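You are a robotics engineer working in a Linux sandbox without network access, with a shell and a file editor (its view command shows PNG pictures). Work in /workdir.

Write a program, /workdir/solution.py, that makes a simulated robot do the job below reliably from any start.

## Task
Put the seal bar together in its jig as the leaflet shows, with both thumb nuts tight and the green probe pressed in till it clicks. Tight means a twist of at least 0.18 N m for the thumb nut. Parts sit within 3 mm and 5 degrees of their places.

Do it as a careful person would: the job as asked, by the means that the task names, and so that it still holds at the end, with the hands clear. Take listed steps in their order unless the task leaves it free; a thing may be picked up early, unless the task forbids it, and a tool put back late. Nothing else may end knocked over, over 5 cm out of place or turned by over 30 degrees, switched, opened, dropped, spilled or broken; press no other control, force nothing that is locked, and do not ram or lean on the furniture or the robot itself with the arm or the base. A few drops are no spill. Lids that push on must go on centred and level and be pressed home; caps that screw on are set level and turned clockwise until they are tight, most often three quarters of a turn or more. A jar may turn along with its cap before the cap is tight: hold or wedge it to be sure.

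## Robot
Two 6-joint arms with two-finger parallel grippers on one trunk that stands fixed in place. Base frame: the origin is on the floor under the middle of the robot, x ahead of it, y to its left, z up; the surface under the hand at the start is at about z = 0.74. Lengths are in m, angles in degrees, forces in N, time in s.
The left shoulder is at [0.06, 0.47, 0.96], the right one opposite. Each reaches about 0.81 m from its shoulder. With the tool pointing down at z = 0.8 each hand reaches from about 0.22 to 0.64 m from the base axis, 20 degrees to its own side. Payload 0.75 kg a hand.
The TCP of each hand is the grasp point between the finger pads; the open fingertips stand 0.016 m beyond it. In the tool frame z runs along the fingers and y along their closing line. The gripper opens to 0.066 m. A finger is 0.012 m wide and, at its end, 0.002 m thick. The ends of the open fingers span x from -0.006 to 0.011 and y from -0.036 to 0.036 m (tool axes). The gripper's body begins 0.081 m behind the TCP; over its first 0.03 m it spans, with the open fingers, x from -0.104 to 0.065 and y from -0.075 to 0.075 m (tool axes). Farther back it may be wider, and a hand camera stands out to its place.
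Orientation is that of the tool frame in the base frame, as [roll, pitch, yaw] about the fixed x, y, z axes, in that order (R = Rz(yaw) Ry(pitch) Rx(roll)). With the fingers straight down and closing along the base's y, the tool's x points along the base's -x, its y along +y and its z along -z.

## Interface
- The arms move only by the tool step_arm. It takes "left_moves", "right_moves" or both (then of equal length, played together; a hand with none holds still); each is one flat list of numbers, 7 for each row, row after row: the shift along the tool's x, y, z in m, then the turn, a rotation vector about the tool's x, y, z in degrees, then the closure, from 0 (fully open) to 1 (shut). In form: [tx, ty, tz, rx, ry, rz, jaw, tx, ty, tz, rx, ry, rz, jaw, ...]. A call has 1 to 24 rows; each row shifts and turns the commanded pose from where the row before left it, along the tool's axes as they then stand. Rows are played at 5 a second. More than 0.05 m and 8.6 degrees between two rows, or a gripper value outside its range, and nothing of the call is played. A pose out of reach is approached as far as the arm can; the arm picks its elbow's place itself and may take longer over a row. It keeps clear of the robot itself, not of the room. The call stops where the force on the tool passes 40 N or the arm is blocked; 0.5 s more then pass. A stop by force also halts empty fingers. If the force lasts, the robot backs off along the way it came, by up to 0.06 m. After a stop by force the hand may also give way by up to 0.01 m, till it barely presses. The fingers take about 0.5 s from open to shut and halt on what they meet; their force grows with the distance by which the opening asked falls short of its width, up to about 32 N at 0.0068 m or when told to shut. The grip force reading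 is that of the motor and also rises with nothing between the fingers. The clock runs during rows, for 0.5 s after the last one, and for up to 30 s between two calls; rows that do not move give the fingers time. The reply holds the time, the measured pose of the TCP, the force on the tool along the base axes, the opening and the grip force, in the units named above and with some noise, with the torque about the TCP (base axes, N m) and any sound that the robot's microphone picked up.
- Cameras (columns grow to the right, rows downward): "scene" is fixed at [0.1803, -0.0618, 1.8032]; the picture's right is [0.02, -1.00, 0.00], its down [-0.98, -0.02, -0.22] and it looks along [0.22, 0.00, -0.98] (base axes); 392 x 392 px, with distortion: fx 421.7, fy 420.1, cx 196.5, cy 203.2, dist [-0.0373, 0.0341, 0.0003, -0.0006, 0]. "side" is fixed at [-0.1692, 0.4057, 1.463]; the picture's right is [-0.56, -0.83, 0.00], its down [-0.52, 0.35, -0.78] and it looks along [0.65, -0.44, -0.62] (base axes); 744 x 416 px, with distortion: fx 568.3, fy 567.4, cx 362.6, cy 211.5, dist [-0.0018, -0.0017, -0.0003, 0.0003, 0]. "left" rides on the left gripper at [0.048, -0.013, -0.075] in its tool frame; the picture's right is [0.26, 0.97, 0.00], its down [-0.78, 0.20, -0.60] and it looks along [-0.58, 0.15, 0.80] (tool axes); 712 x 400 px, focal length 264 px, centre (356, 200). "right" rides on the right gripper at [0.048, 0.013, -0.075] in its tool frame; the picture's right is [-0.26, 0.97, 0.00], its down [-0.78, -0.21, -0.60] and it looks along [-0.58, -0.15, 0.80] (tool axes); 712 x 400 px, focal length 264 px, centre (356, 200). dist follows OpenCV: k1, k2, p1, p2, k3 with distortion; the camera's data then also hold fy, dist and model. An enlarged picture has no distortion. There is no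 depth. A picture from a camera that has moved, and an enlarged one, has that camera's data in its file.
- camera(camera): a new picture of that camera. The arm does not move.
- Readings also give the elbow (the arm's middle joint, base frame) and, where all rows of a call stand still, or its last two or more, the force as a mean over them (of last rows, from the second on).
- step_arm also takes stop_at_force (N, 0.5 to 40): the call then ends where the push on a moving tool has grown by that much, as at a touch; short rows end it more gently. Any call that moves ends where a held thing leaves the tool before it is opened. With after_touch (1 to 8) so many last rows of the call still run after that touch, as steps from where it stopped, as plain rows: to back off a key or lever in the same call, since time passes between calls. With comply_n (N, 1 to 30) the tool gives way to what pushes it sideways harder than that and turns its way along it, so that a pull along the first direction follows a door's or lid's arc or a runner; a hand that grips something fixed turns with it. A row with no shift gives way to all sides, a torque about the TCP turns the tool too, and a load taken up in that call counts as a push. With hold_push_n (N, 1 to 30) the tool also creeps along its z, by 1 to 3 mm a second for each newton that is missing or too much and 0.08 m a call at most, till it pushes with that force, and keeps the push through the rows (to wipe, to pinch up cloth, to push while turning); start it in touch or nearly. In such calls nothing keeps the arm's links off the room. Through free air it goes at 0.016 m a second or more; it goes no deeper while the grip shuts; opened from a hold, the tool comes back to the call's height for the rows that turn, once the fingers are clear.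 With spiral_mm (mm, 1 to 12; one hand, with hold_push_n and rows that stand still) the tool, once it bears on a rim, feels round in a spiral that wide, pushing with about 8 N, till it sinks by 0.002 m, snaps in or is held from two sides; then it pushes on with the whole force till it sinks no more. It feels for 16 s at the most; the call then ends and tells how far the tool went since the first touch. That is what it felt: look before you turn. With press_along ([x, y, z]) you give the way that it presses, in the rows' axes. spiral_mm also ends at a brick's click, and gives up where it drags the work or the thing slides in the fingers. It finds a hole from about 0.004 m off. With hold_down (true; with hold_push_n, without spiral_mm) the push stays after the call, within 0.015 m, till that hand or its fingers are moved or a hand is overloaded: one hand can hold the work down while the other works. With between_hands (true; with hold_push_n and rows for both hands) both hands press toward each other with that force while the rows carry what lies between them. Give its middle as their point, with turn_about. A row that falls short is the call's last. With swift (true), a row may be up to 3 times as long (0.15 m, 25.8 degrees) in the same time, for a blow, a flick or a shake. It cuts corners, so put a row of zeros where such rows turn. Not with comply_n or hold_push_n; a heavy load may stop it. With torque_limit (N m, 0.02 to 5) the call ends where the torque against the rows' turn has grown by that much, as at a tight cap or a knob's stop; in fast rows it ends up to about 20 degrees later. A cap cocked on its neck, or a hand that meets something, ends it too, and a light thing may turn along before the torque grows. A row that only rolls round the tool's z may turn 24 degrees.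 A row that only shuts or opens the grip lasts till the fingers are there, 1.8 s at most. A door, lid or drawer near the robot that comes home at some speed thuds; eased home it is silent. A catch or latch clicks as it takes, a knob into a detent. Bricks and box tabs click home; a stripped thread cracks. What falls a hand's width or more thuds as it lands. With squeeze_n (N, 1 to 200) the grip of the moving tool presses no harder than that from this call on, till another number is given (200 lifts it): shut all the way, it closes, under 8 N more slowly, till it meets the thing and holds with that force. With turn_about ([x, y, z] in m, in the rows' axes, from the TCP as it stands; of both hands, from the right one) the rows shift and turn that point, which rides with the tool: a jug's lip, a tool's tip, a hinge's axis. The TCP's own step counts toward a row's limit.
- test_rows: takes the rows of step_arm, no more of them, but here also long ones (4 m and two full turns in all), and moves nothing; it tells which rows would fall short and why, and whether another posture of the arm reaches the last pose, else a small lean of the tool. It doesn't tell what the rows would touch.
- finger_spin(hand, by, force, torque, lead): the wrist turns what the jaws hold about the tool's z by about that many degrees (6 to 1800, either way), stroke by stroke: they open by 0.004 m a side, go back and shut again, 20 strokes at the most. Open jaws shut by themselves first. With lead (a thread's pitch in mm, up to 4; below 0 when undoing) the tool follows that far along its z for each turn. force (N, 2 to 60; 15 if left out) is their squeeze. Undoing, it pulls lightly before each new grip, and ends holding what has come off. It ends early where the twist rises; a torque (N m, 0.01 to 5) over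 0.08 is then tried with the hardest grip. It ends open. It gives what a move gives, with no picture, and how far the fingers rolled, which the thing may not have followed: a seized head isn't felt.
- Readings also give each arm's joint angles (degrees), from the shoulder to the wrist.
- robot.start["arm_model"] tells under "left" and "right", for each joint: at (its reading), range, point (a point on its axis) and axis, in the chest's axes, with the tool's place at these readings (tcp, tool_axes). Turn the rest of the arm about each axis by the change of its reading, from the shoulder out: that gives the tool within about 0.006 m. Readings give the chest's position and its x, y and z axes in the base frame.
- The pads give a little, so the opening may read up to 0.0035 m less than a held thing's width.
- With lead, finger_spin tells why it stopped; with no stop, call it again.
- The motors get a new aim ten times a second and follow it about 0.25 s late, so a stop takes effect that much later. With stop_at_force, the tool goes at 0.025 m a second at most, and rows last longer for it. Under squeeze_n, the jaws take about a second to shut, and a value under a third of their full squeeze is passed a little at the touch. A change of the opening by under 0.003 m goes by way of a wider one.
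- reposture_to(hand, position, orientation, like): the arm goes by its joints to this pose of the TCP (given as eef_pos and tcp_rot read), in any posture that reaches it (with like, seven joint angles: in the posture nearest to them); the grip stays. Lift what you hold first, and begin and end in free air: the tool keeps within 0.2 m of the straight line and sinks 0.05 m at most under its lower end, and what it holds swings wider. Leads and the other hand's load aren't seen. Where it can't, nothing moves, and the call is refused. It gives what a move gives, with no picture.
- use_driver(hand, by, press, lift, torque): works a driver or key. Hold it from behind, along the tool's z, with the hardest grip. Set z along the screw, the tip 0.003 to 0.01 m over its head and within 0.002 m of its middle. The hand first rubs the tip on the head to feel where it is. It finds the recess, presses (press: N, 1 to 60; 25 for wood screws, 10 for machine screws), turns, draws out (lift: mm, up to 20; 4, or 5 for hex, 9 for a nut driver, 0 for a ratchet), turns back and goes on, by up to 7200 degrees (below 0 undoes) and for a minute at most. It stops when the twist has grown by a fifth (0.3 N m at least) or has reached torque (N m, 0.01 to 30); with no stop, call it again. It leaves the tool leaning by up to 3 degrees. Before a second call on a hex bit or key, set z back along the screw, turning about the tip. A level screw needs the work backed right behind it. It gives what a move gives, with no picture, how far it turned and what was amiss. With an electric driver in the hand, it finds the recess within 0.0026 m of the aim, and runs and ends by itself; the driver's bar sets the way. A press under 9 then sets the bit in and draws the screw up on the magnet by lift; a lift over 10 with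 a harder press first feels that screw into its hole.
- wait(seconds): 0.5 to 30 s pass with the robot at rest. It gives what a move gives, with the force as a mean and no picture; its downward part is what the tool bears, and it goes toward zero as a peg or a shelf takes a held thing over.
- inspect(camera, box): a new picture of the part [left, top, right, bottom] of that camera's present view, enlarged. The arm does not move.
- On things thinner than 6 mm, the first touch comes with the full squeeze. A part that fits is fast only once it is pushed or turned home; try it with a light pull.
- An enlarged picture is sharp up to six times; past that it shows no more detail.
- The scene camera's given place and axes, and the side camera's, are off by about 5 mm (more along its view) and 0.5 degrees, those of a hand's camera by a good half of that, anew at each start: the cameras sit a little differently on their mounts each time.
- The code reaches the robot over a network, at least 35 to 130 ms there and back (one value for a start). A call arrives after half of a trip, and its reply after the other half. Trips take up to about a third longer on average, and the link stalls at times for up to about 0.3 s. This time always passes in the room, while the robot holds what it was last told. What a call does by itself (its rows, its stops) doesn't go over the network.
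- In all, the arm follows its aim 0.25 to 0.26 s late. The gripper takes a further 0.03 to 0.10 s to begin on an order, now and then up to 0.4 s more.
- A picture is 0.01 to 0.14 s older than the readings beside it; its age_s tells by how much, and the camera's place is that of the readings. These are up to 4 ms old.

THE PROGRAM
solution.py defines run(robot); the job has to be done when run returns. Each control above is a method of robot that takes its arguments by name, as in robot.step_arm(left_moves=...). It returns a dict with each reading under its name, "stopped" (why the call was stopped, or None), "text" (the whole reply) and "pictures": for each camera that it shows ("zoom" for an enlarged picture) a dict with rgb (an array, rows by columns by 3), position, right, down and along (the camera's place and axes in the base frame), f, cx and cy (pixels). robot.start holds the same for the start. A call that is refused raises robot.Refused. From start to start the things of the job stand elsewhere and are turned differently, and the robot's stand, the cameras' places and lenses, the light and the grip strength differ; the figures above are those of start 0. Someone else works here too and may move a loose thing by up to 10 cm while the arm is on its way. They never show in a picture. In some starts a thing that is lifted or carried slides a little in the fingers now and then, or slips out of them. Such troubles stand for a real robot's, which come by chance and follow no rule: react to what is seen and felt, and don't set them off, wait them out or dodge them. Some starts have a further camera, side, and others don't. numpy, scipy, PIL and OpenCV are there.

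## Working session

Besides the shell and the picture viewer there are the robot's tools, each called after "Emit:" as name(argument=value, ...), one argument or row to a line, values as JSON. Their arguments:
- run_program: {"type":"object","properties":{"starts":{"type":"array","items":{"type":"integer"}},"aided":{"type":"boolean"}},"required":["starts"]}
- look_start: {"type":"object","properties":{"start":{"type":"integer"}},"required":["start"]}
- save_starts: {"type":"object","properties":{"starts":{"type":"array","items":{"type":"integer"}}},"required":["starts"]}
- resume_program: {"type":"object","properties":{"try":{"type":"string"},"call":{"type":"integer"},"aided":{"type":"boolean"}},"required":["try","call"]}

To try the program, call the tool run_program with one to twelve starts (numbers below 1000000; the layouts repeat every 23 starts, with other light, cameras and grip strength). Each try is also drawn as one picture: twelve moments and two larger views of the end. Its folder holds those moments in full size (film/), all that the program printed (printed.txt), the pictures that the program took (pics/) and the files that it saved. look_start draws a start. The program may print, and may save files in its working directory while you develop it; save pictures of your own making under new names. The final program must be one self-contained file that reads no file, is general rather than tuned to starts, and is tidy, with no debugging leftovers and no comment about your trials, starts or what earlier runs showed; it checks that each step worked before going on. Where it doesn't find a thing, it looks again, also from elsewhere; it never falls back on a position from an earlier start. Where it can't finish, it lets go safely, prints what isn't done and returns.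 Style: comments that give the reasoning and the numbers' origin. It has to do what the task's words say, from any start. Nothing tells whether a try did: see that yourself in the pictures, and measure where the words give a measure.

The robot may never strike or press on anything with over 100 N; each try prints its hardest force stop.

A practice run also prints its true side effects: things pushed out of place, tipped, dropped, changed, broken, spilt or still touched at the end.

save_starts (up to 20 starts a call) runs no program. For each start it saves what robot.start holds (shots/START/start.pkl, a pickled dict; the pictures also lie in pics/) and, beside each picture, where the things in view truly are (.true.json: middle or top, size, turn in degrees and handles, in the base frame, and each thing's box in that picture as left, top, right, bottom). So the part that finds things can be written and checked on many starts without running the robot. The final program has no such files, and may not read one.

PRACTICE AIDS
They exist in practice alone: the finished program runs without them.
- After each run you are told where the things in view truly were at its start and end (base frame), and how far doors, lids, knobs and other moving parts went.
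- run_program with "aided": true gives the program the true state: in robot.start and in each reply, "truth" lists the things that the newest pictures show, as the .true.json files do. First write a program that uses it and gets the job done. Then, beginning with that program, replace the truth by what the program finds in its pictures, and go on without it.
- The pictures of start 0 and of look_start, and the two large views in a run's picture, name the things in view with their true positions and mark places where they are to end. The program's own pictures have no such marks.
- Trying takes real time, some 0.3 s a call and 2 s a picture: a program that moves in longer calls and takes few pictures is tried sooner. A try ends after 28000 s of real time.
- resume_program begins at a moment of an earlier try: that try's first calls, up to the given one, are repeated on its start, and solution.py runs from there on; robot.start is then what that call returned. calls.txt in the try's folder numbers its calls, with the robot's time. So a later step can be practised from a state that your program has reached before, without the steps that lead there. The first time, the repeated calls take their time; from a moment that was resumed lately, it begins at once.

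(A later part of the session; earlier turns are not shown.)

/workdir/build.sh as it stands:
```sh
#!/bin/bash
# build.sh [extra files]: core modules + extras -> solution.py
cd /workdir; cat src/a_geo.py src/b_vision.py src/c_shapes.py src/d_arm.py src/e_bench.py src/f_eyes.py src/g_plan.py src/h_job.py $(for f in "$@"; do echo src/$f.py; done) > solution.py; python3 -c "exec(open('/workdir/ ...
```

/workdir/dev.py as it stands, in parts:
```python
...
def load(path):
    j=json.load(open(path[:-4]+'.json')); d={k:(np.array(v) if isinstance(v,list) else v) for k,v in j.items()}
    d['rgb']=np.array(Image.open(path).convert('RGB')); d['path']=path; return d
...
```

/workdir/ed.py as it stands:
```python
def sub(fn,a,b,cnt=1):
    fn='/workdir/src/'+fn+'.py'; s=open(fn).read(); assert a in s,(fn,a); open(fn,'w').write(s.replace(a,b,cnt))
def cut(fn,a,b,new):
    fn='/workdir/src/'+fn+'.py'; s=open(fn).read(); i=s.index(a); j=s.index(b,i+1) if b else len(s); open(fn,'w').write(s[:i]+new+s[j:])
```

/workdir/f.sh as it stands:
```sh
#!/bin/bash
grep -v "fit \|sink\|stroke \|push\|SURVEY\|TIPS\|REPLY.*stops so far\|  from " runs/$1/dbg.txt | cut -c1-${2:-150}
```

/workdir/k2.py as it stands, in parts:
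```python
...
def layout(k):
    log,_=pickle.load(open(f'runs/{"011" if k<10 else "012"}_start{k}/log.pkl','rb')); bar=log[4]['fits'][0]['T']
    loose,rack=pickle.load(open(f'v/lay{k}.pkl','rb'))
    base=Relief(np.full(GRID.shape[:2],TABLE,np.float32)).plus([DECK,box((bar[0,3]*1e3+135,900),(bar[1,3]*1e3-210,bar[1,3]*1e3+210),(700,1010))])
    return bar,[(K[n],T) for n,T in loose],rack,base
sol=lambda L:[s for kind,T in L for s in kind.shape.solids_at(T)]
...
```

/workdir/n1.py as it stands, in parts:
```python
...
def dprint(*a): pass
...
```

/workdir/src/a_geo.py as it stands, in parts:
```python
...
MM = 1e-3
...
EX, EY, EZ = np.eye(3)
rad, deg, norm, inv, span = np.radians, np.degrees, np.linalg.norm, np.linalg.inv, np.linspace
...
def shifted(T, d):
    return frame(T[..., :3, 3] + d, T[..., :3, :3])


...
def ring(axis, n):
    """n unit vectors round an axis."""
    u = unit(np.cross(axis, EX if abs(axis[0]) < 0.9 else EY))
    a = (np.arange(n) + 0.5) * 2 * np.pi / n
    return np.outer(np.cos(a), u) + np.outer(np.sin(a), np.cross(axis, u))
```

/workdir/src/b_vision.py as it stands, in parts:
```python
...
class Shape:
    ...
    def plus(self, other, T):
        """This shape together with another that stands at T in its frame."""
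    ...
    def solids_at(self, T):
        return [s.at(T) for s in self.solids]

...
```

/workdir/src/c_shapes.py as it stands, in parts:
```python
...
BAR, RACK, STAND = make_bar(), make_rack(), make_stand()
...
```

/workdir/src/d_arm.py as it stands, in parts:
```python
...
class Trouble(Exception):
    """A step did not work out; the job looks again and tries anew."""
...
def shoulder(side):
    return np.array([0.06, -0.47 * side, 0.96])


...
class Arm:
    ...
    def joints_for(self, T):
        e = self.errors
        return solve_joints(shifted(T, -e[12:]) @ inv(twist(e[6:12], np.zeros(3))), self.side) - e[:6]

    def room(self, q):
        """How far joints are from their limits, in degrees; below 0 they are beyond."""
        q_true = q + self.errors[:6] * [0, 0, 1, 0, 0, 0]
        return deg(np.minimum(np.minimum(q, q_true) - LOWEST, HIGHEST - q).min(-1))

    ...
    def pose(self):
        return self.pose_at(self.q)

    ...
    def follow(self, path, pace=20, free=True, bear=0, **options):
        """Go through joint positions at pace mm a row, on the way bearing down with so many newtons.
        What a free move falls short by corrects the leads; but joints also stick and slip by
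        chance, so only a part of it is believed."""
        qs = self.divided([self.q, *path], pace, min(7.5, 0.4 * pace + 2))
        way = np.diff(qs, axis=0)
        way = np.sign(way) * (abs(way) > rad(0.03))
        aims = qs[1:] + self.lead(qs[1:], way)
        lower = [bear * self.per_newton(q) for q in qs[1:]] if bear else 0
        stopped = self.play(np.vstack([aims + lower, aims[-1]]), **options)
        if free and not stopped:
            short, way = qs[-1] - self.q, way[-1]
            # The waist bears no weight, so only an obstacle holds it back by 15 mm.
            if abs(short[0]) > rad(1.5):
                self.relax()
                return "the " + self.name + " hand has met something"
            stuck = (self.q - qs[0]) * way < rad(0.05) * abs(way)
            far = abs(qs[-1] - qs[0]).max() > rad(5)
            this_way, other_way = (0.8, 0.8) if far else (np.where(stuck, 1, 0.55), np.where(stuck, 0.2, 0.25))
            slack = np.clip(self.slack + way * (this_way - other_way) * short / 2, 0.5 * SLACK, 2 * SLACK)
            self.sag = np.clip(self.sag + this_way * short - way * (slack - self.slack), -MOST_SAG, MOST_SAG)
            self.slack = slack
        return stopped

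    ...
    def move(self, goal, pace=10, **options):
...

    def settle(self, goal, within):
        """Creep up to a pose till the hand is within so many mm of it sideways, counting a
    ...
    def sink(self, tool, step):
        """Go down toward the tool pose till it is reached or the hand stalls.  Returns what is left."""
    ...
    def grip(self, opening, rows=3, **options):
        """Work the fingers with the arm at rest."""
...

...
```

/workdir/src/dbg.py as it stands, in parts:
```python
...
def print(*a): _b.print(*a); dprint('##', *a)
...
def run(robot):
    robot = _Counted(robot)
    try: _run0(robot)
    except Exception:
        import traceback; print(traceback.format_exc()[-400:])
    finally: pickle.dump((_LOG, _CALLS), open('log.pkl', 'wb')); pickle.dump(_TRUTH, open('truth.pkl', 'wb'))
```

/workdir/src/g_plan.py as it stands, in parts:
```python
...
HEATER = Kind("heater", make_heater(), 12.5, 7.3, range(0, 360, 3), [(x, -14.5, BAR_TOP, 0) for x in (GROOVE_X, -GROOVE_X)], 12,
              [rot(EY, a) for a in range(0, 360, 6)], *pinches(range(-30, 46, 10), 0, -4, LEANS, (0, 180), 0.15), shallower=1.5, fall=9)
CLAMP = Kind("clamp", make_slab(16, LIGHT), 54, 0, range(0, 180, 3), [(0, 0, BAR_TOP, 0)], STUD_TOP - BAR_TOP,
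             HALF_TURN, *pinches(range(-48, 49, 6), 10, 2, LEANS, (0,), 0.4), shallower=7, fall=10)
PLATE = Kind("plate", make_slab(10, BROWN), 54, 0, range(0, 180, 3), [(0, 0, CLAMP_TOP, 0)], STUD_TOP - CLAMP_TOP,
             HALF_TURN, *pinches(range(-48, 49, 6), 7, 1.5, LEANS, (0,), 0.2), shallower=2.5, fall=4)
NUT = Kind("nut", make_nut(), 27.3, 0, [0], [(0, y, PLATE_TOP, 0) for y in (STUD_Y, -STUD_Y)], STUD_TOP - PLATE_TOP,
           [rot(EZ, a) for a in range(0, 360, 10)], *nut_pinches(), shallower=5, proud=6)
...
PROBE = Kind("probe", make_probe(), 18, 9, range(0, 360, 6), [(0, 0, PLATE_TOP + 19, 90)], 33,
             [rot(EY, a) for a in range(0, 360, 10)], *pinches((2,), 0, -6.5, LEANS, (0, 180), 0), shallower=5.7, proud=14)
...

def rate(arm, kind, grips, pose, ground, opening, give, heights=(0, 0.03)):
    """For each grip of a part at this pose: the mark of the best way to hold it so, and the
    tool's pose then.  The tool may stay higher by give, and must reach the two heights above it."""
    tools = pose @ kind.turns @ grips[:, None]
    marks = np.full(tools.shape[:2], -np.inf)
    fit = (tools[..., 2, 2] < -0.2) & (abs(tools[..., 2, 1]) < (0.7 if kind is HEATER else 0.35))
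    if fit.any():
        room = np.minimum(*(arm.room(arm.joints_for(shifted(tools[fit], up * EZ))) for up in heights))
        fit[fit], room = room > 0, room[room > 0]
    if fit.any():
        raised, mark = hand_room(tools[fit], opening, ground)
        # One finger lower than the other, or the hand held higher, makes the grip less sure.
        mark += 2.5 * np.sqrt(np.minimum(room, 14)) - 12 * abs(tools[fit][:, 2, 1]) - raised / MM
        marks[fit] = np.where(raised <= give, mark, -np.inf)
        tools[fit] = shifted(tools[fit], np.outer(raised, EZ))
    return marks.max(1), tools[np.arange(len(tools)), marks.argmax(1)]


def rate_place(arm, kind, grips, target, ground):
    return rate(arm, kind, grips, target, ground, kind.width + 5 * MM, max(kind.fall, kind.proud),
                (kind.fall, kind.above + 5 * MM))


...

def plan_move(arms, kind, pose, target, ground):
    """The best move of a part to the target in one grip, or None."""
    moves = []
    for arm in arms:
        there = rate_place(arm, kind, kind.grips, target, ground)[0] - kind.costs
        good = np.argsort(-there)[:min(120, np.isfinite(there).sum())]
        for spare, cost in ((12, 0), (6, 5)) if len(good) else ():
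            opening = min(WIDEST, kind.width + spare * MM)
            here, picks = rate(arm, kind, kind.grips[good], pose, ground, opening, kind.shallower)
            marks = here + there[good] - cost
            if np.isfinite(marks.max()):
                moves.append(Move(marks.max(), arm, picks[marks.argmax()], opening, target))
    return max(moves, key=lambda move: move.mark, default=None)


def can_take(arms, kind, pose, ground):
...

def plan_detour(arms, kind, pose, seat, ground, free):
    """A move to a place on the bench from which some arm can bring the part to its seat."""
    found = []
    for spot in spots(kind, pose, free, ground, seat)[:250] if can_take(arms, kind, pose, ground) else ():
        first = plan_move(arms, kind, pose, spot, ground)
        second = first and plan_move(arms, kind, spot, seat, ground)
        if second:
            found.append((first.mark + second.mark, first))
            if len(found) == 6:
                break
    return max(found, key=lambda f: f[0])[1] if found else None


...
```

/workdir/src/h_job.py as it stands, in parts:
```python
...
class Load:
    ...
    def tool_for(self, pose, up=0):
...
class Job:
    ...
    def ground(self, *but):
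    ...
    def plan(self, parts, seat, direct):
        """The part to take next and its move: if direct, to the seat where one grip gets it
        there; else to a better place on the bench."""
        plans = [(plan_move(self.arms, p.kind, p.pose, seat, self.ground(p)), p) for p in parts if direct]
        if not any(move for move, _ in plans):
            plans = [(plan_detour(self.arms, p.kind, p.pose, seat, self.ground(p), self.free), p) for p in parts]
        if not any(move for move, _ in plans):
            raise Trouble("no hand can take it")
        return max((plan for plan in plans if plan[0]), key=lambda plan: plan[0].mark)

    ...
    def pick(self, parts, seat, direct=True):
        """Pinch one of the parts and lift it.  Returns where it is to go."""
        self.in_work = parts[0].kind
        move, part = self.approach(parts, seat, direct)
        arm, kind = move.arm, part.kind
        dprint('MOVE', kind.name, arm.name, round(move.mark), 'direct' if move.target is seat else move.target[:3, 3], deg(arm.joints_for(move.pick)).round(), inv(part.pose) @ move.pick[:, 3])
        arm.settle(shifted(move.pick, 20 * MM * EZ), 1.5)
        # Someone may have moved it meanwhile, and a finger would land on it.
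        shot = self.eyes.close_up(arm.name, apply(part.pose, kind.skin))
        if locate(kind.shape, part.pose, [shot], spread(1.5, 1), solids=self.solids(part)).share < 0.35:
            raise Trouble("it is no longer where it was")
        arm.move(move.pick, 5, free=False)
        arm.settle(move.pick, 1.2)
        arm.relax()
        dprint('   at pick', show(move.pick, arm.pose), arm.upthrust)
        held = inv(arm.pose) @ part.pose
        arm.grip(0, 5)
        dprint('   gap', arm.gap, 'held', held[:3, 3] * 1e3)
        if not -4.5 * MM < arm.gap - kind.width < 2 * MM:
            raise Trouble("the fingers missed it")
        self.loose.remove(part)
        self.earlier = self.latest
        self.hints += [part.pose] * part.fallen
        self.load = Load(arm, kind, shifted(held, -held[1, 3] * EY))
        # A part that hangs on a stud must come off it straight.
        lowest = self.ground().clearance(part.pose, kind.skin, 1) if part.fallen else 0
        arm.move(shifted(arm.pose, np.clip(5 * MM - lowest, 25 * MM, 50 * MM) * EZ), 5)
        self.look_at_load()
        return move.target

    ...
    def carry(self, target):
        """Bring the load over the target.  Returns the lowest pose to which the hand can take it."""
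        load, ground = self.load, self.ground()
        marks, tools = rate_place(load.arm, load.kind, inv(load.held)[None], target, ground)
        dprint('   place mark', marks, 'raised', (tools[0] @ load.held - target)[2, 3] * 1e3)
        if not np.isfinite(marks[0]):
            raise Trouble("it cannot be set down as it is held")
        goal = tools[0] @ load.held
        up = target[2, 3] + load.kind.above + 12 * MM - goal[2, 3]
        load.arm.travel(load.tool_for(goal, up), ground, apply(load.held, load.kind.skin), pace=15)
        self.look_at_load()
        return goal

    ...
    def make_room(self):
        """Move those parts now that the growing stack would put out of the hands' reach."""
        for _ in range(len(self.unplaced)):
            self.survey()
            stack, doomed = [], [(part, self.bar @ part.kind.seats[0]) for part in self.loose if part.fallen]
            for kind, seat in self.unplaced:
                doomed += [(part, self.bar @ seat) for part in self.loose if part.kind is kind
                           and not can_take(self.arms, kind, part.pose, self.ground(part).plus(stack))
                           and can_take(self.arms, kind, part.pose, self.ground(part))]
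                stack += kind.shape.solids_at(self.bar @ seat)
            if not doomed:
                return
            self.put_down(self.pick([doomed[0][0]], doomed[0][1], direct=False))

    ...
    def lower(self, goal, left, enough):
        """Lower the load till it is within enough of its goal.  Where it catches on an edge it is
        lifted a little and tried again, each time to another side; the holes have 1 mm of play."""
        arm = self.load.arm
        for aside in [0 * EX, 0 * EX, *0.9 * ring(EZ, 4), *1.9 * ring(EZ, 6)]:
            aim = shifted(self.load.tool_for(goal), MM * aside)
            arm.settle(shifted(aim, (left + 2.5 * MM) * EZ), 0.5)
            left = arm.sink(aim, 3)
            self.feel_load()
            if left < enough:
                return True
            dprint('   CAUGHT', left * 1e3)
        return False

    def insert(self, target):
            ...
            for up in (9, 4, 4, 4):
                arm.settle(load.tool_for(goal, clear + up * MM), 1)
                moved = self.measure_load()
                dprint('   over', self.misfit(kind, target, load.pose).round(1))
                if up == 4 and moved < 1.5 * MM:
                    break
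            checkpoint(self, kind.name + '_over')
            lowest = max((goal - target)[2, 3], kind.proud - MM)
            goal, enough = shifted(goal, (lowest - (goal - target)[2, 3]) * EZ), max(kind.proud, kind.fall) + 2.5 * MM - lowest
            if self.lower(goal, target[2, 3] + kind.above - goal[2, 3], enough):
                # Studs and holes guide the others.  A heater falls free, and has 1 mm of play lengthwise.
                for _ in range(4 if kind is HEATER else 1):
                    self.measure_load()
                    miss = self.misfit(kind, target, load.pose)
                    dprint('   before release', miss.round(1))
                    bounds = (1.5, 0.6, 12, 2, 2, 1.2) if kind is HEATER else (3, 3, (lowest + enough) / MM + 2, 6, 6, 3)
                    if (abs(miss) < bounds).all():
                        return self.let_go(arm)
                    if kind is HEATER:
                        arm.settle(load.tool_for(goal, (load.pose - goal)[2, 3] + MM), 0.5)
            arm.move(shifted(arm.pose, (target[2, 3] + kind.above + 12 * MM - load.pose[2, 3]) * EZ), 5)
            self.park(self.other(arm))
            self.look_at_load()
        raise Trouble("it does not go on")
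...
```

```bash
cd /workdir && for s in 1 5 8; do grep -B5 "no longer where" runs/024_start$s/dbg.txt | cut -c1-150; done; ./f.sh 024_start1 120 | tail -32
```

```text
EXAMINED heater 0.59 241 [460.1159 226.3754 750.9174] [-0.5   0.87 -0.01] [-0.01  0.01  1.  ]
SURVEY [('clamp', [-133.0, 92.0, -0.0]), ('plate', [-133.0, -349.0, 8.0]), ('nut', [-163.0, -148.0, 0.0]), ('nut', [-10.0, -264.0, 0.0]), ('probe', [-
   fit HEATER [('left', 100)] 112 0.72 moved [ 0.3  1.9 -3. ] [ 0.1 -0.   0.1] sd [0.  0.4 0.1 0.6 0.7 0.1]
MOVE heater left 18 direct [ -47.   48.   83.  -44.   32. -102.] [0.     0.0076 0.0122 1.    ]
   fit HEATER [('left', 101)] 13 0.14 moved [ 2.3  0.  -0.1] [0.1 0.  1.1] sd [0.1 1.5 1.3 1.  1.  0.2]
## While fitting the heater: it is no longer where it was
   fit PROBE [('scene', 67)] 135 0.61 moved [ 3.5 -1.7 -0. ] [ 0.   0.  -3.4] sd [0.1 0.1 0.1 0.1 0.1 0.1]
SURVEY [('heater', [-121.0, 22.0, 8.0]), ('heater', [49.0, 277.0, 20.0]), ('clamp', [-150.0, 202.0, -0.0]), ('plate', [-141.0, -216.0, 10.0]), ('nut',
   fit HEATER [('right', 68)] 106 0.83 moved [-0.1  1.  -0.5] [ 0.2  0.  -0.3] sd [0.1 0.5 0.8 0.4 0.7 0.1]
MOVE heater right 22 direct [ 45.  55.  63.  17.  48. 121.] [ 0.     -0.0046  0.0127  1.    ]
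   fit HEATER [('right', 69)] 5 0.05 moved [ 3.2  4.7 -3.7] [1.9 0.  1.7] sd [1.  1.1 1.3 0.9 1.  0.8]
## While fitting the heater: it is no longer where it was
   fit NUT [('left', 181), ('scene', 176)] 69 0.27 moved [ 3.1 -5.  -3.1] [  0.8   5.8 -25. ] sd [0.1 0.1 0.1 5.8 1.6 0.9]
   fit NUT [('left', 181), ('scene', 176)] 70 0.22 moved [-1.6  4.9  4.5] [14.4 -6.8 19.9] sd [0.1 0.1 0.1 2.2 5.5 1.8]
EXAMINED nut 0.73 191 [400.8916  21.7226 751.3148] [0.   1.   0.01] [-0.   -0.01  1.  ]
SURVEY [('probe', [-49.0, -337.0, 9.0]), ('nut', [92.0, -120.0, 0.0]), ('nut', [-171.0, 2.0, 2.0])]
   fit NUT [('left', 182)] 0 0.0 moved [ 0. -0.  0.] [ 0. -0.  0.] sd [4.  4.  1.5 0.7 0.7 3. ]
## While fitting the nut: it is no longer where it was
   gap 0.0166 held [-1.5651 -0.4867 12.4393]
   place mark [16.764] raised 0.0
   over [ 0.4  1.1 38.2 -0.6  2.8 -0. ]
   over [ 0.6  1.6 38.2  0.1 -0.1  0. ]
CHECKPOINT probe_over 1187 clock 2287.6
   before release [ 2.2  0.  14.2 -0.7  1.4  0. ]
SEATED probe [-3.6  3.4 14.7 -4.3 -5.1  0. ] 0.83
SEATED probe [-3.6  3.5 14.7 -4.3 -5.  -0. ] 0.83
## While fitting the probe: it is not on its seat
CHECKPOINT trouble 1221 clock 2325.9
## While fitting the probe: the right hand has met something
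CHECKPOINT trouble 1228 clock 2345.2
EXAMINED probe 0.77 228 [580.7622  12.896  809.107 ] [-0.09  0.07  0.99] [ 0.   -1.    0.07]
MOVE probe left 35 direct [-51.  54.  70.  91.  34.  65.] [-0.0096  0.0081 -0.0017  1.    ]
   at pick [ 1.   0.3 -0.5  0.2 -0.  -0.1] -0.9
   gap 0.0166 held [-1.6452  0.5382 11.4717]
   place mark [18.0055] raised 0.0
   over [ 3.1  2.7 40.1  4.3 -0.5  0. ]
   over [ 0.   1.1 36.2  0.2 -0.2  0. ]
CHECKPOINT probe_over 1275 clock 2431.3
   before release [ 0.2 -0.2 13.6  0.4 -0.4  0. ]
SEATED probe [-0.3 -0.6 14.   1.  -1.4  0. ] 0.54
CHECKPOINT probe_standing 1309 clock 2469.6
## While fitting the probe: the right hand has met something
CHECKPOINT trouble 1312 clock 2481.0
SEATED probe [-0.5 -0.7 14.4  0.8 -1.  -0. ] 0.7
CHECKPOINT probe_standing 1324 clock 2505.2
   REPLY 2537.3 ['heard: snap']
SEATED probe [-0.8  0.4  0.7 -0.3 -1.2 -0. ] 0.77
## While taking the hands away: the right hand has met something
CHECKPOINT trouble 1363 clock 2566.0
## The seal bar is put together.
```

```bash
cd /workdir && awk '/CHECKPOINT left2 /,/CHECKPOINT nut_standing 1547/' runs/024_start7/dbg.txt | tail -62 | cut -c1-150 | awk 'NR<=12 || /CAUGHT/ || NR>54 || prev ~ /xx/ {print last_sink; print; last_sink=""} /sink/ {last_sink=$0}' | grep -v '^$'; grep -c CAUGHT runs/024_*/dbg.txt
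```

```text
   fit NUT [('left', 302), ('right', 303), ('scene', 304)] 116 0.72 moved [ 0.3 -1.1  1.3] [0.  0.2 0. ] sd [0.1 0.1 0.1 0.4 0.3 1.5]
   over [-0.9  1.8 23.4  0.6  0.   0. ]
   fit BAR [('left', 305), ('left', 306)] 484 0.58 moved [ 0.1  0.6 -1. ] [ 0.3 -0.4  0.4] sd [0.2 0.3 0.2 0.1 0.1 0.1]
   fit BAR [('right', 307)] 372 0.66 moved [0.7 0.3 0.4] [-0.2 -0.3 -0.1] sd [0.1 0.1 0.1 0.1 0.  0. ]
   fit NUT [('left', 306), ('right', 307), ('scene', 308)] 97 0.61 moved [0.1 0.7 0.1] [ 0.3 -0.2 -0. ] sd [0.1 0.1 0.1 0.4 0.3 1.5]
   over [ 0.6  3.5 19.7  0.8 -0.3 -0. ]
CHECKPOINT nut_over 1435 clock 2003.1
      sink [ 0.4  1.   8.4  0.3 -0.1  0.1] 5.0
      sink [ 0.4  1.   8.4  0.3 -0.1  0.1] 5.0
      sink [ 0.6  1.1  8.5  0.1 -0.3 -0.2] 4.8
      sink [ 0.6  1.1  8.5  0.1 -0.3 -0.2] 4.8
      sink [ 0.5  1.   8.5  0.  -0.3 -0. ] 5.3
      sink [ 0.5  1.   8.5  0.  -0.3 -0. ] 5.3
      sink [ 0.6  1.   8.4  0.1 -0.3 -0. ] 7.7
      sink [ 0.6  1.   8.4  0.1 -0.3 -0. ] 7.7
   CAUGHT 8.374096429269562
      sink [ 1.2  1.1  8.2  0.2 -0.2  0.1] 9.4
   CAUGHT 8.206057483345353
      sink [ 0.5  0.7  8.1  0.3 -0.1  0.2] 8.4
   CAUGHT 8.10775644179229
      sink [ 1.1  1.1  8.3  0.  -0.3  0.3] 8.7
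   CAUGHT 8.284066495174658
      sink [ 1.1  1.   8.3  0.2 -0.4  0.1] 9.1
   CAUGHT 8.306435919261279
      sink [ 1.2  0.5  8.3  0.2 -0.3 -0.1] 7.4
   CAUGHT 8.310408225188915
      sink [ 1.2  1.1  8.2  0.3 -0.5 -0.1] 8.3
   CAUGHT 8.199728207831214
      sink [ 1.1  0.9  8.1  0.3 -0.4 -0.1] 11.1
   CAUGHT 8.132161097679225
      sink [ 1.7 -1.4  0.9 -0.1 -0.1 -0.1] -4.6
   fit NUT [('left', 310), ('right', 311), ('scene', 312)] 111 0.73 moved [-0.3 -0.3 -0.3] [0.1 0.  0. ] sd [0.1 0.1 0.1 0.5 0.3 1.5]
   before release [-0.5 -0.4  5.8  0.3 -0.  -0. ]
   fit BAR [('left', 313), ('left', 314)] 519 0.63 moved [ 0.3  0.6 -0.9] [ 0.1 -0.3  0.1] sd [0.2 0.3 0.2 0.1 0.1 0.1]
   fit BAR [('right', 315)] 373 0.66 moved [ 0.4  0.5 -0.1] [-0.2 -0.1 -0. ] sd [0.1 0.2 0.1 0.1 0.  0. ]
   fit NUT [('left', 314), ('right', 315), ('scene', 316)] 167 0.7 moved [-0.4 -0.8  5.9] [ 0.3  0.1 -0. ] sd [0.1 0.1 0.1 0.3 0.2 2. ]
   fit NUT [('left', 314), ('right', 315), ('scene', 316)] 168 0.71 moved [-0.4 -0.8 -0.1] [ 0.3  0.1 -0. ] sd [0.1 0.1 0.1 0.3 0.2 2. ]
SEATED nut [-0.4 -0.8  5.9  0.3  0.1 -0. ] 0.71
CHECKPOINT nut_standing 1547 clock 2119.0
runs/024_start0/dbg.txt:29
runs/024_start1/dbg.txt:3
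runs/024_start19/dbg.txt:3
runs/024_start5/dbg.txt:0
runs/024_start7/dbg.txt:39
runs/024_start8/dbg.txt:1
```

```bash
cd /workdir && for s in 7 0; do grep -v "fit \|SURVEY\|TIPS\|stroke\|  from\|push\|REPLY\|CHECKP" runs/024_start$s/dbg.txt | awk '/MOVE (plate|clamp)/{on=1} /MOVE nut/{on=0} on' | awk '/sink/ {ls=$0; next} /CAUGHT/ {print ls; next} {print}' | cut -c1-120 | grep -v "at pick\|gap\|place mark"; done
```

```text
MOVE clamp left 37 [0.37 0.02 0.74] [-49.  47.  76.  -2.  60. -14.] [ 0.     -0.0006  0.0183  1.    ]
MOVE clamp right 34 direct [48. 49. 81. 41. 35. 99.] [ 0.     -0.0051  0.0182  1.    ]
   over [-2.2  0.4 47.3  0.5 -0.2 -1. ]
   over [-2.2  0.8 43.3 -0.1  0.2  0.3]
   before release [-0.4  0.4  1.5  0.7 -0.2  0.4]
SEATED clamp [-1.  -0.1  0.4 -0.  -0.3  0.1] 0.8
MOVE plate right 33 direct [34. 53. 71. -2. 95.  8.] [ 0.     -0.0067  0.0177  1.    ]
   STOP right stopped in row 11 (right hand): the held thing left the tool; the commanded pose is now the measured one
## While fitting the plate: stopped in row 11 (right hand): the held thing left the tool; the commanded pose is now the 
EXAMINED plate 0.99 528 [ 399.2232 -194.6223  745.8881] [-0.99  0.11  0.01] [ 0.01 -0.    1.  ]
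MOVE plate right 35 direct [ 49.  34. 114. -67.  31. -73.] [-0.      0.0067  0.0177  1.    ]
   over [-3.4  0.2 31.5 -0.1 -0.   0.2]
   over [-0.8  0.9 27.4  0.2  0.2 -0. ]
      sink [ 2.  -0.1 10.6 -0.1  0.2 -0.2] 5.6
      sink [ 0.9 -0.2 10.5  0.1  0.   0. ] 7.2
      sink [ 1.5 -1.  10.2  0.3 -0.1 -0. ] 9.1
      sink [ 1.1 -0.4 10.5  0.3 -0.2 -0.2] 9.4
      sink [ 0.2  0.4 10.   0.2 -0.1  0.2] 9.4
      sink [ 0.2 -0.8 10.3  0.3 -0.1 -0. ] 10.5
      sink [ 1.8 -1.9 10.3  0.2  0.3 -0.2] 8.8
      sink [ 2.5 -1.5 10.4  0.2 -0.2 -0.3] 9.5
      sink [ 1.3 -0.8 10.7  0.4  0.1 -0.2] 10.4
   before release [-0.6  0.  -0.   0.2 -0.5  0.1]
SEATED plate [-0.  -0.2 -0.1  0.1 -0.5  0.1] 0.78
MOVE clamp left 27 direct [-28.  36. 120. -93.  41. 148.] [0.     0.0071 0.0164 1.    ]
   over [ 2.3 -0.1 48.1 -0.5  0.9 -0. ]
   over [-0.3  1.  43.9 -0.1 -0.2  0.1]
      sink [ 0.3 -0.9 22.8 -0.2 -0.1 -0.1] 5.9
   before release [-0.2  0.2  1.3 -0.1  0.3 -0.1]
SEATED clamp [ 0.1  0.3  0.2 -0.2  0.4  0. ] 0.72
## While fitting the plate: the right hand has met something
MOVE plate right 31 direct [ 1. 50. 77. 15. 85. -8.] [ 0.0004 -0.0067  0.0192  1.    ]
   over [-1.4  1.1 31.3 -0.6 -0.3 -0.2]
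   over [-2.3  1.6 27.3 -0.   0.3 -0.2]
   before release [ 0.1  0.1 -0.2  0.1 -1.2  0.3]
SEATED plate [ 0.1  0.3 -0.4  0.3 -0.9  0.5] 0.82
```

```bash
cd /workdir && python3 - <<'EOF'
from ed import *
sub('d_arm','''            if abs(short[0]) > rad(1.5):''','''            if abs(short[0]) * norm(self.pose[:2, 3] - shoulder(self.side)[:2]) > 15 * MM:''')
sub('g_plan','''def rate(arm, kind, grips, pose, ground, opening, give, heights=(0, 0.03)):
    """For each grip of a part at this pose: the mark of the best way to hold it so, and the
    tool's pose then.  The tool may stay higher by give, and must reach the two heights above it."""''','''def rate(arm, kind, grips, pose, ground, opening, give, heights=(0, 0.03), grace=0):
    """For each grip of a part at this pose: the mark of the best way to hold it so, and the
    tool's pose then.  The tool may stay higher by give, and must reach the two heights above it.
    A grip never comes out quite as planned, so one already made gets some mm and degrees of grace."""''')
sub('g_plan','''        room = np.minimum(*(arm.room(arm.joints_for(shifted(tools[fit], up * EZ))) for up in heights))
''','''        room = np.minimum(*(arm.room(arm.joints_for(shifted(tools[fit], up * EZ))) for up in heights)) + grace
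''')
sub('g_plan','''np.where(raised <= give, mark, -np.inf)''','''np.where(raised <= give + grace * MM, mark, -np.inf)''')
sub('g_plan','''def rate_place(arm, kind, grips, target, ground):
    return rate(arm, kind, grips, target, ground, kind.width + 5 * MM, max(kind.fall, kind.proud),
                (kind.fall, kind.above + 5 * MM))''','''def rate_place(arm, kind, grips, target, ground, grace=0):
    return rate(arm, kind, grips, target, ground, kind.width + 5 * MM, max(kind.fall, kind.proud),
                (kind.fall, kind.above + 5 * MM), grace)''')
sub('g_plan','''def plan_move(arms, kind, pose, target, ground):
    """The best move of a part to the target in one grip, or None."""
    moves = []''','''def plan_move(arms, kind, pose, target, ground, whim=0):
    """The best move of a part to the target in one grip, or None.  The marks are shaken
    by whim, so that a grip that has failed is not chosen over and over."""
    moves, rng = [], np.random.default_rng(whim)''')
sub('g_plan','''            marks = here + there[good] - cost
''','''            marks = here + there[good] - cost + whim * rng.uniform(-1, 1, len(good))
''')
sub('g_plan','''def plan_detour(arms, kind, pose, seat, ground, free):''','''def plan_detour(arms, kind, pose, seat, ground, free, whim):''')
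sub('g_plan','''        first = plan_move(arms, kind, pose, spot, ground)''','''        first = plan_move(arms, kind, pose, spot, ground, whim)''')
sub('h_job','''seat, self.ground(p)), p) for p in parts if direct]''','''seat, self.ground(p), self.mishaps), p) for p in parts if direct]''')
sub('h_job','''self.ground(p), self.free), p) for p in parts]''','''self.ground(p), self.free, self.mishaps), p) for p in parts]''')
sub('h_job','''inv(load.held)[None], target, ground)
''','''inv(load.held)[None], target, ground, grace=1.9)
''')
sub('h_job','''        held = inv(arm.pose) @ part.pose
        arm.grip(0, 5)''','''        if norm((arm.pose - move.pick)[:3, 3]) > 5 * MM:
            raise Trouble("the hand does not get down to it")
        held = inv(arm.pose) @ part.pose
        arm.grip(0, 5)''')
sub('h_job','''                stack += kind.shape.solids_at(self.bar @ seat)''','''                # The stack counts as 15 mm higher, to leave room for a second try after a slip.
                stack += kind.shape.solids_at(shifted(self.bar @ seat, 15 * MM * EZ))''')
sub('h_job','''        arm = self.load.arm
        for aside in [0 * EX, 0 * EX, *0.9 * ring(EZ, 4), *1.9 * ring(EZ, 6)]:
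            aim = shifted(self.load.tool_for(goal), MM * aside)
            arm.settle(shifted(aim, (left + 2.5 * MM) * EZ), 0.5)
            left = arm.sink(aim, 3)
''','''        arm, drift = self.load.arm, np.zeros(3)
        for aside in [0 * EX, 0 * EX, *0.9 * ring(EZ, 4), *1.9 * ring(EZ, 6)]:
            aim = shifted(self.load.tool_for(goal), MM * aside - 0.6 * drift)
            arm.settle(shifted(aim, (left + 2.5 * MM) * EZ), 0.5)
            left = arm.sink(aim, 3)
            drift = (arm.pose - aim)[:3, 3] * [1, 1, 0]
''')
sub('h_job','''            goal, enough = shifted(goal, (lowest - (goal - target)[2, 3]) * EZ), max(kind.proud, kind.fall) + 2.5 * MM - lowest
''','''            goal = shifted(goal, (lowest - (goal - target)[2, 3]) * EZ)
            enough = max(kind.proud + 2.5 * MM - lowest, kind.fall + 2.5 * MM - lowest, 2 * MM)
''')
sub('h_job','''bounds = (1.5, 0.6, 12, 2, 2, 1.2) if''','''bounds = (1.5, 0.6, 13.5, 2, 2, 1.2) if''')
sub('dbg','''    finally: pickle.dump''','''    finally: import resource; dprint('RSS MB', resource.getrusage(0).ru_maxrss // 1024, 'cpu', _time.process_time()); pickle.dump''')
EOF
./build.sh dbg; python3 - <<'EOF'
import os; os.chdir('/workdir')
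from k2 import *
# which parts would make_room move?
for k in range(20):
    bar,loose,rack,base=layout(k); out=[]
    for lift in (0,15):
        stack=[];d=[]
        for kind in (HEATER,CLAMP,PLATE,NUT,PROBE):
            for seat in kind.seats:
                for it in loose:
                    if it[0] is kind and stack:
                        g=base.plus(BAR.solids_at(bar)+RACK.solids_at(rack)+sol([l for l in loose if l is not it]))
                        if not can_take(arms,kind,it[1],g.plus(stack)): d.append((kind.name,tuple(((it[1]-bar)[:2,3]*1e3).round().astype(int).tolist()),can_take(arms,kind,it[1],g)))
                stack+=kind.shape.solids_at(shifted(bar@seat,lift*MM*EZ))
        out.append(set(d))
    print(k,out,flush=True)
EOF
```

```text
0 [{('nut', (76, -13), True)}, {('nut', (76, -13), True)}]
1 [set(), set()]
2 [set(), set()]
3 [{('probe', (53, -19), True)}, {('probe', (53, -19), True)}]
4 [set(), set()]
5 [set(), set()]
6 [set(), {('nut', (105, 56), True)}]
7 [{('probe', (72, -22), True)}, {('probe', (72, -22), True)}]
8 [set(), set()]
9 [set(), {('nut', (61, -82), True)}]
10 [set(), set()]
11 [{('nut', (65, 68), True)}, {('nut', (65, 68), True)}]
12 [set(), set()]
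13 [set(), set()]
14 [set(), set()]
15 [set(), set()]
16 [set(), set()]
17 [set(), set()]
18 [set(), set()]
19 [set(), set()]
```

Emit:
run_program(
  starts=[25,26,29,30,36,37,38,39,40,41],
  aided=true,
)

```text
start 25: the program ran to its end; ended at 1712 s after 905 calls; force stops 0; side effects: none; picture: runs/025_start25/film.png
truly, at the start (base frame, m): cartridge heater middle [0.469, 0.39, 0.76], turned -90.0 degrees; cartridge heater middle [0.523, 0.39, 0.76], turned -90.0 degrees; heater clamp middle [0.319, 0.432, 0.748], turned 112.0 degrees; insulating plate middle [0.33, -0.113, 0.755], turned -112.0 degrees; thumb nut middle [0.456, -0.272, 0.749], turned -155.0 degrees; thumb nut middle [0.352, 0.171, 0.749], turned -125.0 degrees; temperature probe middle [0.343, 0.01, 0.749], turned 105.0 degrees; seal bar middle [0.475, 0.1, 0.778], turned -90.0 degrees; leaflet middle [0.707, 0.022, 0.873], turned -83.0 degrees
truly, at the end (base frame, m): cartridge heater middle [0.458, 0.099, 0.768], turned -90.0 degrees; cartridge heater middle [0.491, 0.1, 0.768], turned -90.0 degrees; heater clamp middle [0.474, 0.115, 0.776], turned 90.0 degrees; insulating plate middle [0.474, 0.115, 0.789], turned -90.0 degrees; thumb nut middle [0.474, 0.063, 0.803], turned -60.0 degrees; thumb nut middle [0.475, 0.167, 0.803], turned 116.0 degrees; temperature probe middle [0.474, 0.115, 0.794], turned 109.0 degrees
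While fitting the nut: the right hand has met something
The seal bar is put together.

start 26: the program ran to its end; ended at 2086 s after 1239 calls; force stops 0; side effects: none; picture: runs/025_start26/film.png
truly, at the start (base frame, m): cartridge heater middle [0.469, 0.24, 0.76], turned -90.0 degrees; cartridge heater middle [0.523, 0.24, 0.76], turned -90.0 degrees; heater clamp middle [0.296, 0.067, 0.748], turned -101.0 degrees; insulating plate middle [0.356, -0.208, 0.745], turned 172.0 degrees; thumb nut middle [0.571, -0.135, 0.749], turned 71.0 degrees; thumb nut middle [0.436, -0.355, 0.749], turned -40.0 degrees; temperature probe middle [0.528, -0.074, 0.749], turned 180.0 degrees; seal bar middle [0.475, -0.05, 0.778], turned -90.0 degrees
truly, at the end (base frame, m): cartridge heater middle [0.459, -0.052, 0.768], turned -90.0 degrees; cartridge heater middle [0.491, -0.051, 0.768], turned -90.0 degrees; heater clamp middle [0.475, -0.036, 0.776], turned -90.0 degrees; insulating plate middle [0.475, -0.037, 0.789], turned 90.0 degrees; thumb nut middle [0.475, -0.089, 0.803], turned -19.0 degrees; thumb nut middle [0.475, 0.015, 0.803], turned 11.0 degrees; temperature probe middle [0.475, -0.037, 0.794], turned 32.0 degrees
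While making room: the hand does not get down to it
While making room: the hand does not get down to it
While making room: the right hand has met something
While fitting the clamp: it is no longer where it was
While fitting the nut: the right hand has met something
The seal bar is put together.

start 29: the program ran to its end; ended at 1667 s after 876 calls; force stops 0; side effects: none; picture: runs/025_start29/film.png
truly, at the start (base frame, m): cartridge heater middle [0.419, 0.34, 0.76], turned -90.0 degrees; cartridge heater middle [0.473, 0.34, 0.76], turned -90.0 degrees; heater clamp middle [0.26, 0.112, 0.748], turned 94.0 degrees; insulating plate middle [0.315, -0.107, 0.751], turned 74.0 degrees; thumb nut middle [0.53, 0.119, 0.749], turned 64.0 degrees; thumb nut middle [0.443, -0.163, 0.749], turned -35.0 degrees; temperature probe middle [0.395, -0.261, 0.749], turned 117.0 degrees; seal bar middle [0.425, 0.05, 0.778], turned -90.0 degrees
truly, at the end (base frame, m): cartridge heater middle [0.408, 0.05, 0.768], turned -90.0 degrees; cartridge heater middle [0.44, 0.049, 0.768], turned -90.0 degrees; heater clamp middle [0.424, 0.064, 0.776], turned -90.0 degrees; insulating plate middle [0.424, 0.064, 0.789], turned 90.0 degrees; thumb nut middle [0.424, 0.117, 0.803], turned 4.0 degrees; thumb nut middle [0.424, 0.013, 0.803], turned 103.0 degrees; temperature probe middle [0.424, 0.065, 0.794], turned -168.0 degrees
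The seal bar is put together.

start 30: the program ran to its end; ended at 1191 s after 895 calls; force stops 0; side effects: none; picture: runs/025_start30/film.png
truly, at the start (base frame, m): cartridge heater middle [0.519, 0.24, 0.76], turned -90.0 degrees; cartridge heater middle [0.573, 0.24, 0.76], turned -90.0 degrees; heater clamp middle [0.378, 0.092, 0.748], turned 145.0 degrees; insulating plate middle [0.383, -0.255, 0.754], turned 22.0 degrees; thumb nut middle [0.559, -0.249, 0.749], turned -136.0 degrees; thumb nut middle [0.502, -0.321, 0.749], turned 119.0 degrees; temperature probe middle [0.611, -0.044, 0.749], turned 135.0 degrees; seal bar middle [0.525, -0.05, 0.778], turned -90.0 degrees
truly, at the end (base frame, m): cartridge heater middle [0.508, -0.052, 0.768], turned -90.0 degrees; cartridge heater middle [0.54, -0.052, 0.768], turned -90.0 degrees; heater clamp middle [0.525, -0.037, 0.782], turned 90.0 degrees; insulating plate middle [0.383, -0.255, 0.754], turned 22.0 degrees; thumb nut middle [0.559, -0.249, 0.749], turned -136.0 degrees; thumb nut middle [0.502, -0.321, 0.749], turned 119.0 degrees; temperature probe middle [0.378, -0.014, 0.749], turned 84.0 degrees
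While fitting the clamp: stopped in row 16 (right hand): the held thing left the tool; the commanded pose is now the measured one
While fitting the clamp: stopped in row 12 (right hand): the held thing left the tool; the commanded pose is now the measured one
While fitting the clamp: it is not on its seat
While fitting the clamp: it is not on its seat
While fitting the clamp: it is not on its seat
While fitting the clamp: the right hand has met something
While fitting the clamp: the right hand has met something
While fitting the clamp: it is not on its seat
Not fitted: clamp, plate, nut, nut, probe

start 36: the program ran to its end; ended at 1697 s after 937 calls; force stops 0; side effects: none; picture: runs/025_start36/film.png
truly, at the start (base frame, m): cartridge heater middle [0.519, 0.29, 0.76], turned -90.0 degrees; cartridge heater middle [0.573, 0.29, 0.76], turned -90.0 degrees; heater clamp middle [0.406, 0.095, 0.748], turned 90.0 degrees; insulating plate middle [0.32, -0.145, 0.745], turned -87.0 degrees; thumb nut middle [0.323, 0.05, 0.749], turned -147.0 degrees; thumb nut middle [0.447, -0.025, 0.749], turned 16.0 degrees; temperature probe middle [0.425, -0.094, 0.749], turned 78.0 degrees; seal bar middle [0.525, 0.0, 0.778], turned -90.0 degrees
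truly, at the end (base frame, m): cartridge heater middle [0.541, -0.001, 0.768], turned -90.0 degrees; cartridge heater middle [0.509, -0.001, 0.768], turned -90.0 degrees; heater clamp middle [0.525, 0.013, 0.776], turned 90.0 degrees; insulating plate middle [0.525, 0.013, 0.789], turned -90.0 degrees; thumb nut middle [0.525, 0.066, 0.803], turned -128.0 degrees; thumb nut middle [0.525, -0.038, 0.803], turned 14.0 degrees; temperature probe middle [0.525, 0.014, 0.794], turned 91.0 degrees
The seal bar is put together.

start 37: the program ran to its end; ended at 1960 s after 1084 calls; force stops 0; side effects: none; picture: runs/025_start37/film.png
truly, at the start (base frame, m): cartridge heater middle [0.519, 0.29, 0.76], turned -90.0 degrees; cartridge heater middle [0.573, 0.29, 0.76], turned -90.0 degrees; heater clamp middle [0.395, 0.201, 0.748], turned 125.0 degrees; insulating plate middle [0.42, -0.077, 0.745], turned -87.0 degrees; thumb nut middle [0.573, -0.188, 0.749], turned -59.0 degrees; thumb nut middle [0.324, -0.352, 0.749], turned -103.0 degrees; temperature probe middle [0.474, -0.219, 0.749], turned 69.0 degrees; seal bar middle [0.525, 0.0, 0.778], turned -90.0 degrees
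truly, at the end (base frame, m): cartridge heater middle [0.509, -0.001, 0.768], turned -90.0 degrees; cartridge heater middle [0.541, -0.001, 0.768], turned -90.0 degrees; heater clamp middle [0.525, 0.014, 0.776], turned -91.0 degrees; insulating plate middle [0.525, 0.014, 0.789], turned -90.0 degrees; thumb nut middle [0.525, 0.066, 0.803], turned -132.0 degrees; thumb nut middle [0.525, -0.038, 0.803], turned 3.0 degrees; temperature probe middle [0.525, 0.014, 0.794], turned 101.0 degrees
While fitting the nut: the fingers missed the nut
The seal bar is put together.

start 38: the program ran to its end; ended at 1892 s after 1054 calls; force stops 0; side effects: none; picture: runs/025_start38/film.png
truly, at the start (base frame, m): cartridge heater middle [0.569, 0.39, 0.76], turned -90.0 degrees; cartridge heater middle [0.623, 0.39, 0.76], turned -90.0 degrees; heater clamp middle [0.441, 0.336, 0.748], turned -19.0 degrees; insulating plate middle [0.433, 0.032, 0.745], turned -4.0 degrees; thumb nut middle [0.46, -0.056, 0.749], turned 87.0 degrees; thumb nut middle [0.664, -0.096, 0.749], turned 10.0 degrees; temperature probe middle [0.543, -0.151, 0.749], turned 171.0 degrees; seal bar middle [0.575, 0.1, 0.778], turned -90.0 degrees
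truly, at the end (base frame, m): cartridge heater middle [0.591, 0.1, 0.768], turned -90.0 degrees; cartridge heater middle [0.559, 0.099, 0.768], turned -90.0 degrees; heater clamp middle [0.574, 0.115, 0.776], turned 90.0 degrees; insulating plate middle [0.575, 0.114, 0.789], turned -91.0 degrees; thumb nut middle [0.575, 0.166, 0.803], turned 82.0 degrees; thumb nut middle [0.574, 0.062, 0.803], turned -5.0 degrees; temperature probe middle [0.574, 0.114, 0.794], turned 65.0 degrees
While fitting the plate: the right hand has met something
While fitting the probe: it is no longer where it was
The seal bar is put together.

start 39: the program ran to its end; ended at 1747 s after 990 calls; force stops 0; side effects: none; picture: runs/025_start39/film.png
truly, at the start (base frame, m): cartridge heater middle [0.469, 0.34, 0.76], turned -90.0 degrees; cartridge heater middle [0.523, 0.34, 0.76], turned -90.0 degrees; heater clamp middle [0.363, 0.286, 0.748], turned -100.0 degrees; insulating plate middle [0.594, -0.333, 0.745], turned -141.0 degrees; thumb nut middle [0.369, -0.054, 0.749], turned 130.0 degrees; thumb nut middle [0.552, -0.191, 0.749], turned -13.0 degrees; temperature probe middle [0.512, -0.133, 0.749], turned 73.0 degrees; seal bar middle [0.475, 0.05, 0.778], turned -90.0 degrees
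truly, at the end (base frame, m): cartridge heater middle [0.49, 0.05, 0.768], turned -90.0 degrees; cartridge heater middle [0.458, 0.05, 0.768], turned -90.0 degrees; heater clamp middle [0.474, 0.065, 0.776], turned 90.0 degrees; insulating plate middle [0.475, 0.065, 0.789], turned -90.0 degrees; thumb nut middle [0.474, 0.117, 0.803], turned 37.0 degrees; thumb nut middle [0.474, 0.013, 0.803], turned -106.0 degrees; temperature probe middle [0.474, 0.065, 0.794], turned 88.0 degrees
While fitting the clamp: it is no longer where it was
While fitting the nut: the right hand has met something
The seal bar is put together.

start 40: the program ran to its end; ended at 1933 s after 1011 calls; force stops 0; side effects: none; picture: runs/025_start40/film.png
truly, at the start (base frame, m): cartridge heater middle [0.519, 0.24, 0.76], turned -90.0 degrees; cartridge heater middle [0.573, 0.24, 0.76], turned -90.0 degrees; heater clamp middle [0.394, 0.19, 0.748], turned -143.0 degrees; insulating plate middle [0.408, -0.272, 0.755], turned -89.0 degrees; thumb nut middle [0.55, -0.393, 0.749], turned -14.0 degrees; thumb nut middle [0.442, -0.115, 0.749], turned 25.0 degrees; temperature probe middle [0.538, -0.281, 0.749], turned 164.0 degrees; seal bar middle [0.525, -0.05, 0.778], turned -90.0 degrees
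truly, at the end (base frame, m): cartridge heater middle [0.508, -0.052, 0.768], turned -90.0 degrees; cartridge heater middle [0.54, -0.052, 0.768], turned -90.0 degrees; heater clamp middle [0.525, -0.036, 0.776], turned -90.0 degrees; insulating plate middle [0.525, -0.036, 0.789], turned 90.0 degrees; thumb nut middle [0.524, -0.089, 0.803], turned -140.0 degrees; thumb nut middle [0.525, 0.015, 0.803], turned 55.0 degrees; temperature probe middle [0.525, -0.037, 0.794], turned 96.0 degrees
While fitting the plate: stopped in row 9 (right hand): the held thing left the tool; the commanded pose is now the measured one
The seal bar is put together.

start 41: the program ran to its end; ended at 1759 s after 948 calls; force stops 0; side effects: none; picture: runs/025_start41/film.png
truly, at the start (base frame, m): cartridge heater middle [0.519, 0.34, 0.76], turned -90.0 degrees; cartridge heater middle [0.573, 0.34, 0.76], turned -90.0 degrees; heater clamp middle [0.358, 0.142, 0.748], turned 75.0 degrees; insulating plate middle [0.405, -0.094, 0.751], turned 113.0 degrees; thumb nut middle [0.497, -0.273, 0.749], turned -177.0 degrees; thumb nut middle [0.571, -0.203, 0.749], turned -88.0 degrees; temperature probe middle [0.622, 0.101, 0.749], turned -96.0 degrees; seal bar middle [0.525, 0.05, 0.778], turned -90.0 degrees
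truly, at the end (base frame, m): cartridge heater middle [0.508, 0.05, 0.768], turned -90.0 degrees; cartridge heater middle [0.54, 0.05, 0.768], turned -90.0 degrees; heater clamp middle [0.524, 0.065, 0.776], turned -90.0 degrees; insulating plate middle [0.525, 0.064, 0.789], turned 90.0 degrees; thumb nut middle [0.524, 0.013, 0.803], turned -127.0 degrees; thumb nut middle [0.525, 0.117, 0.803], turned -50.0 degrees; temperature probe middle [0.524, 0.065, 0.794], turned 90.0 degrees
The seal bar is put together.
```

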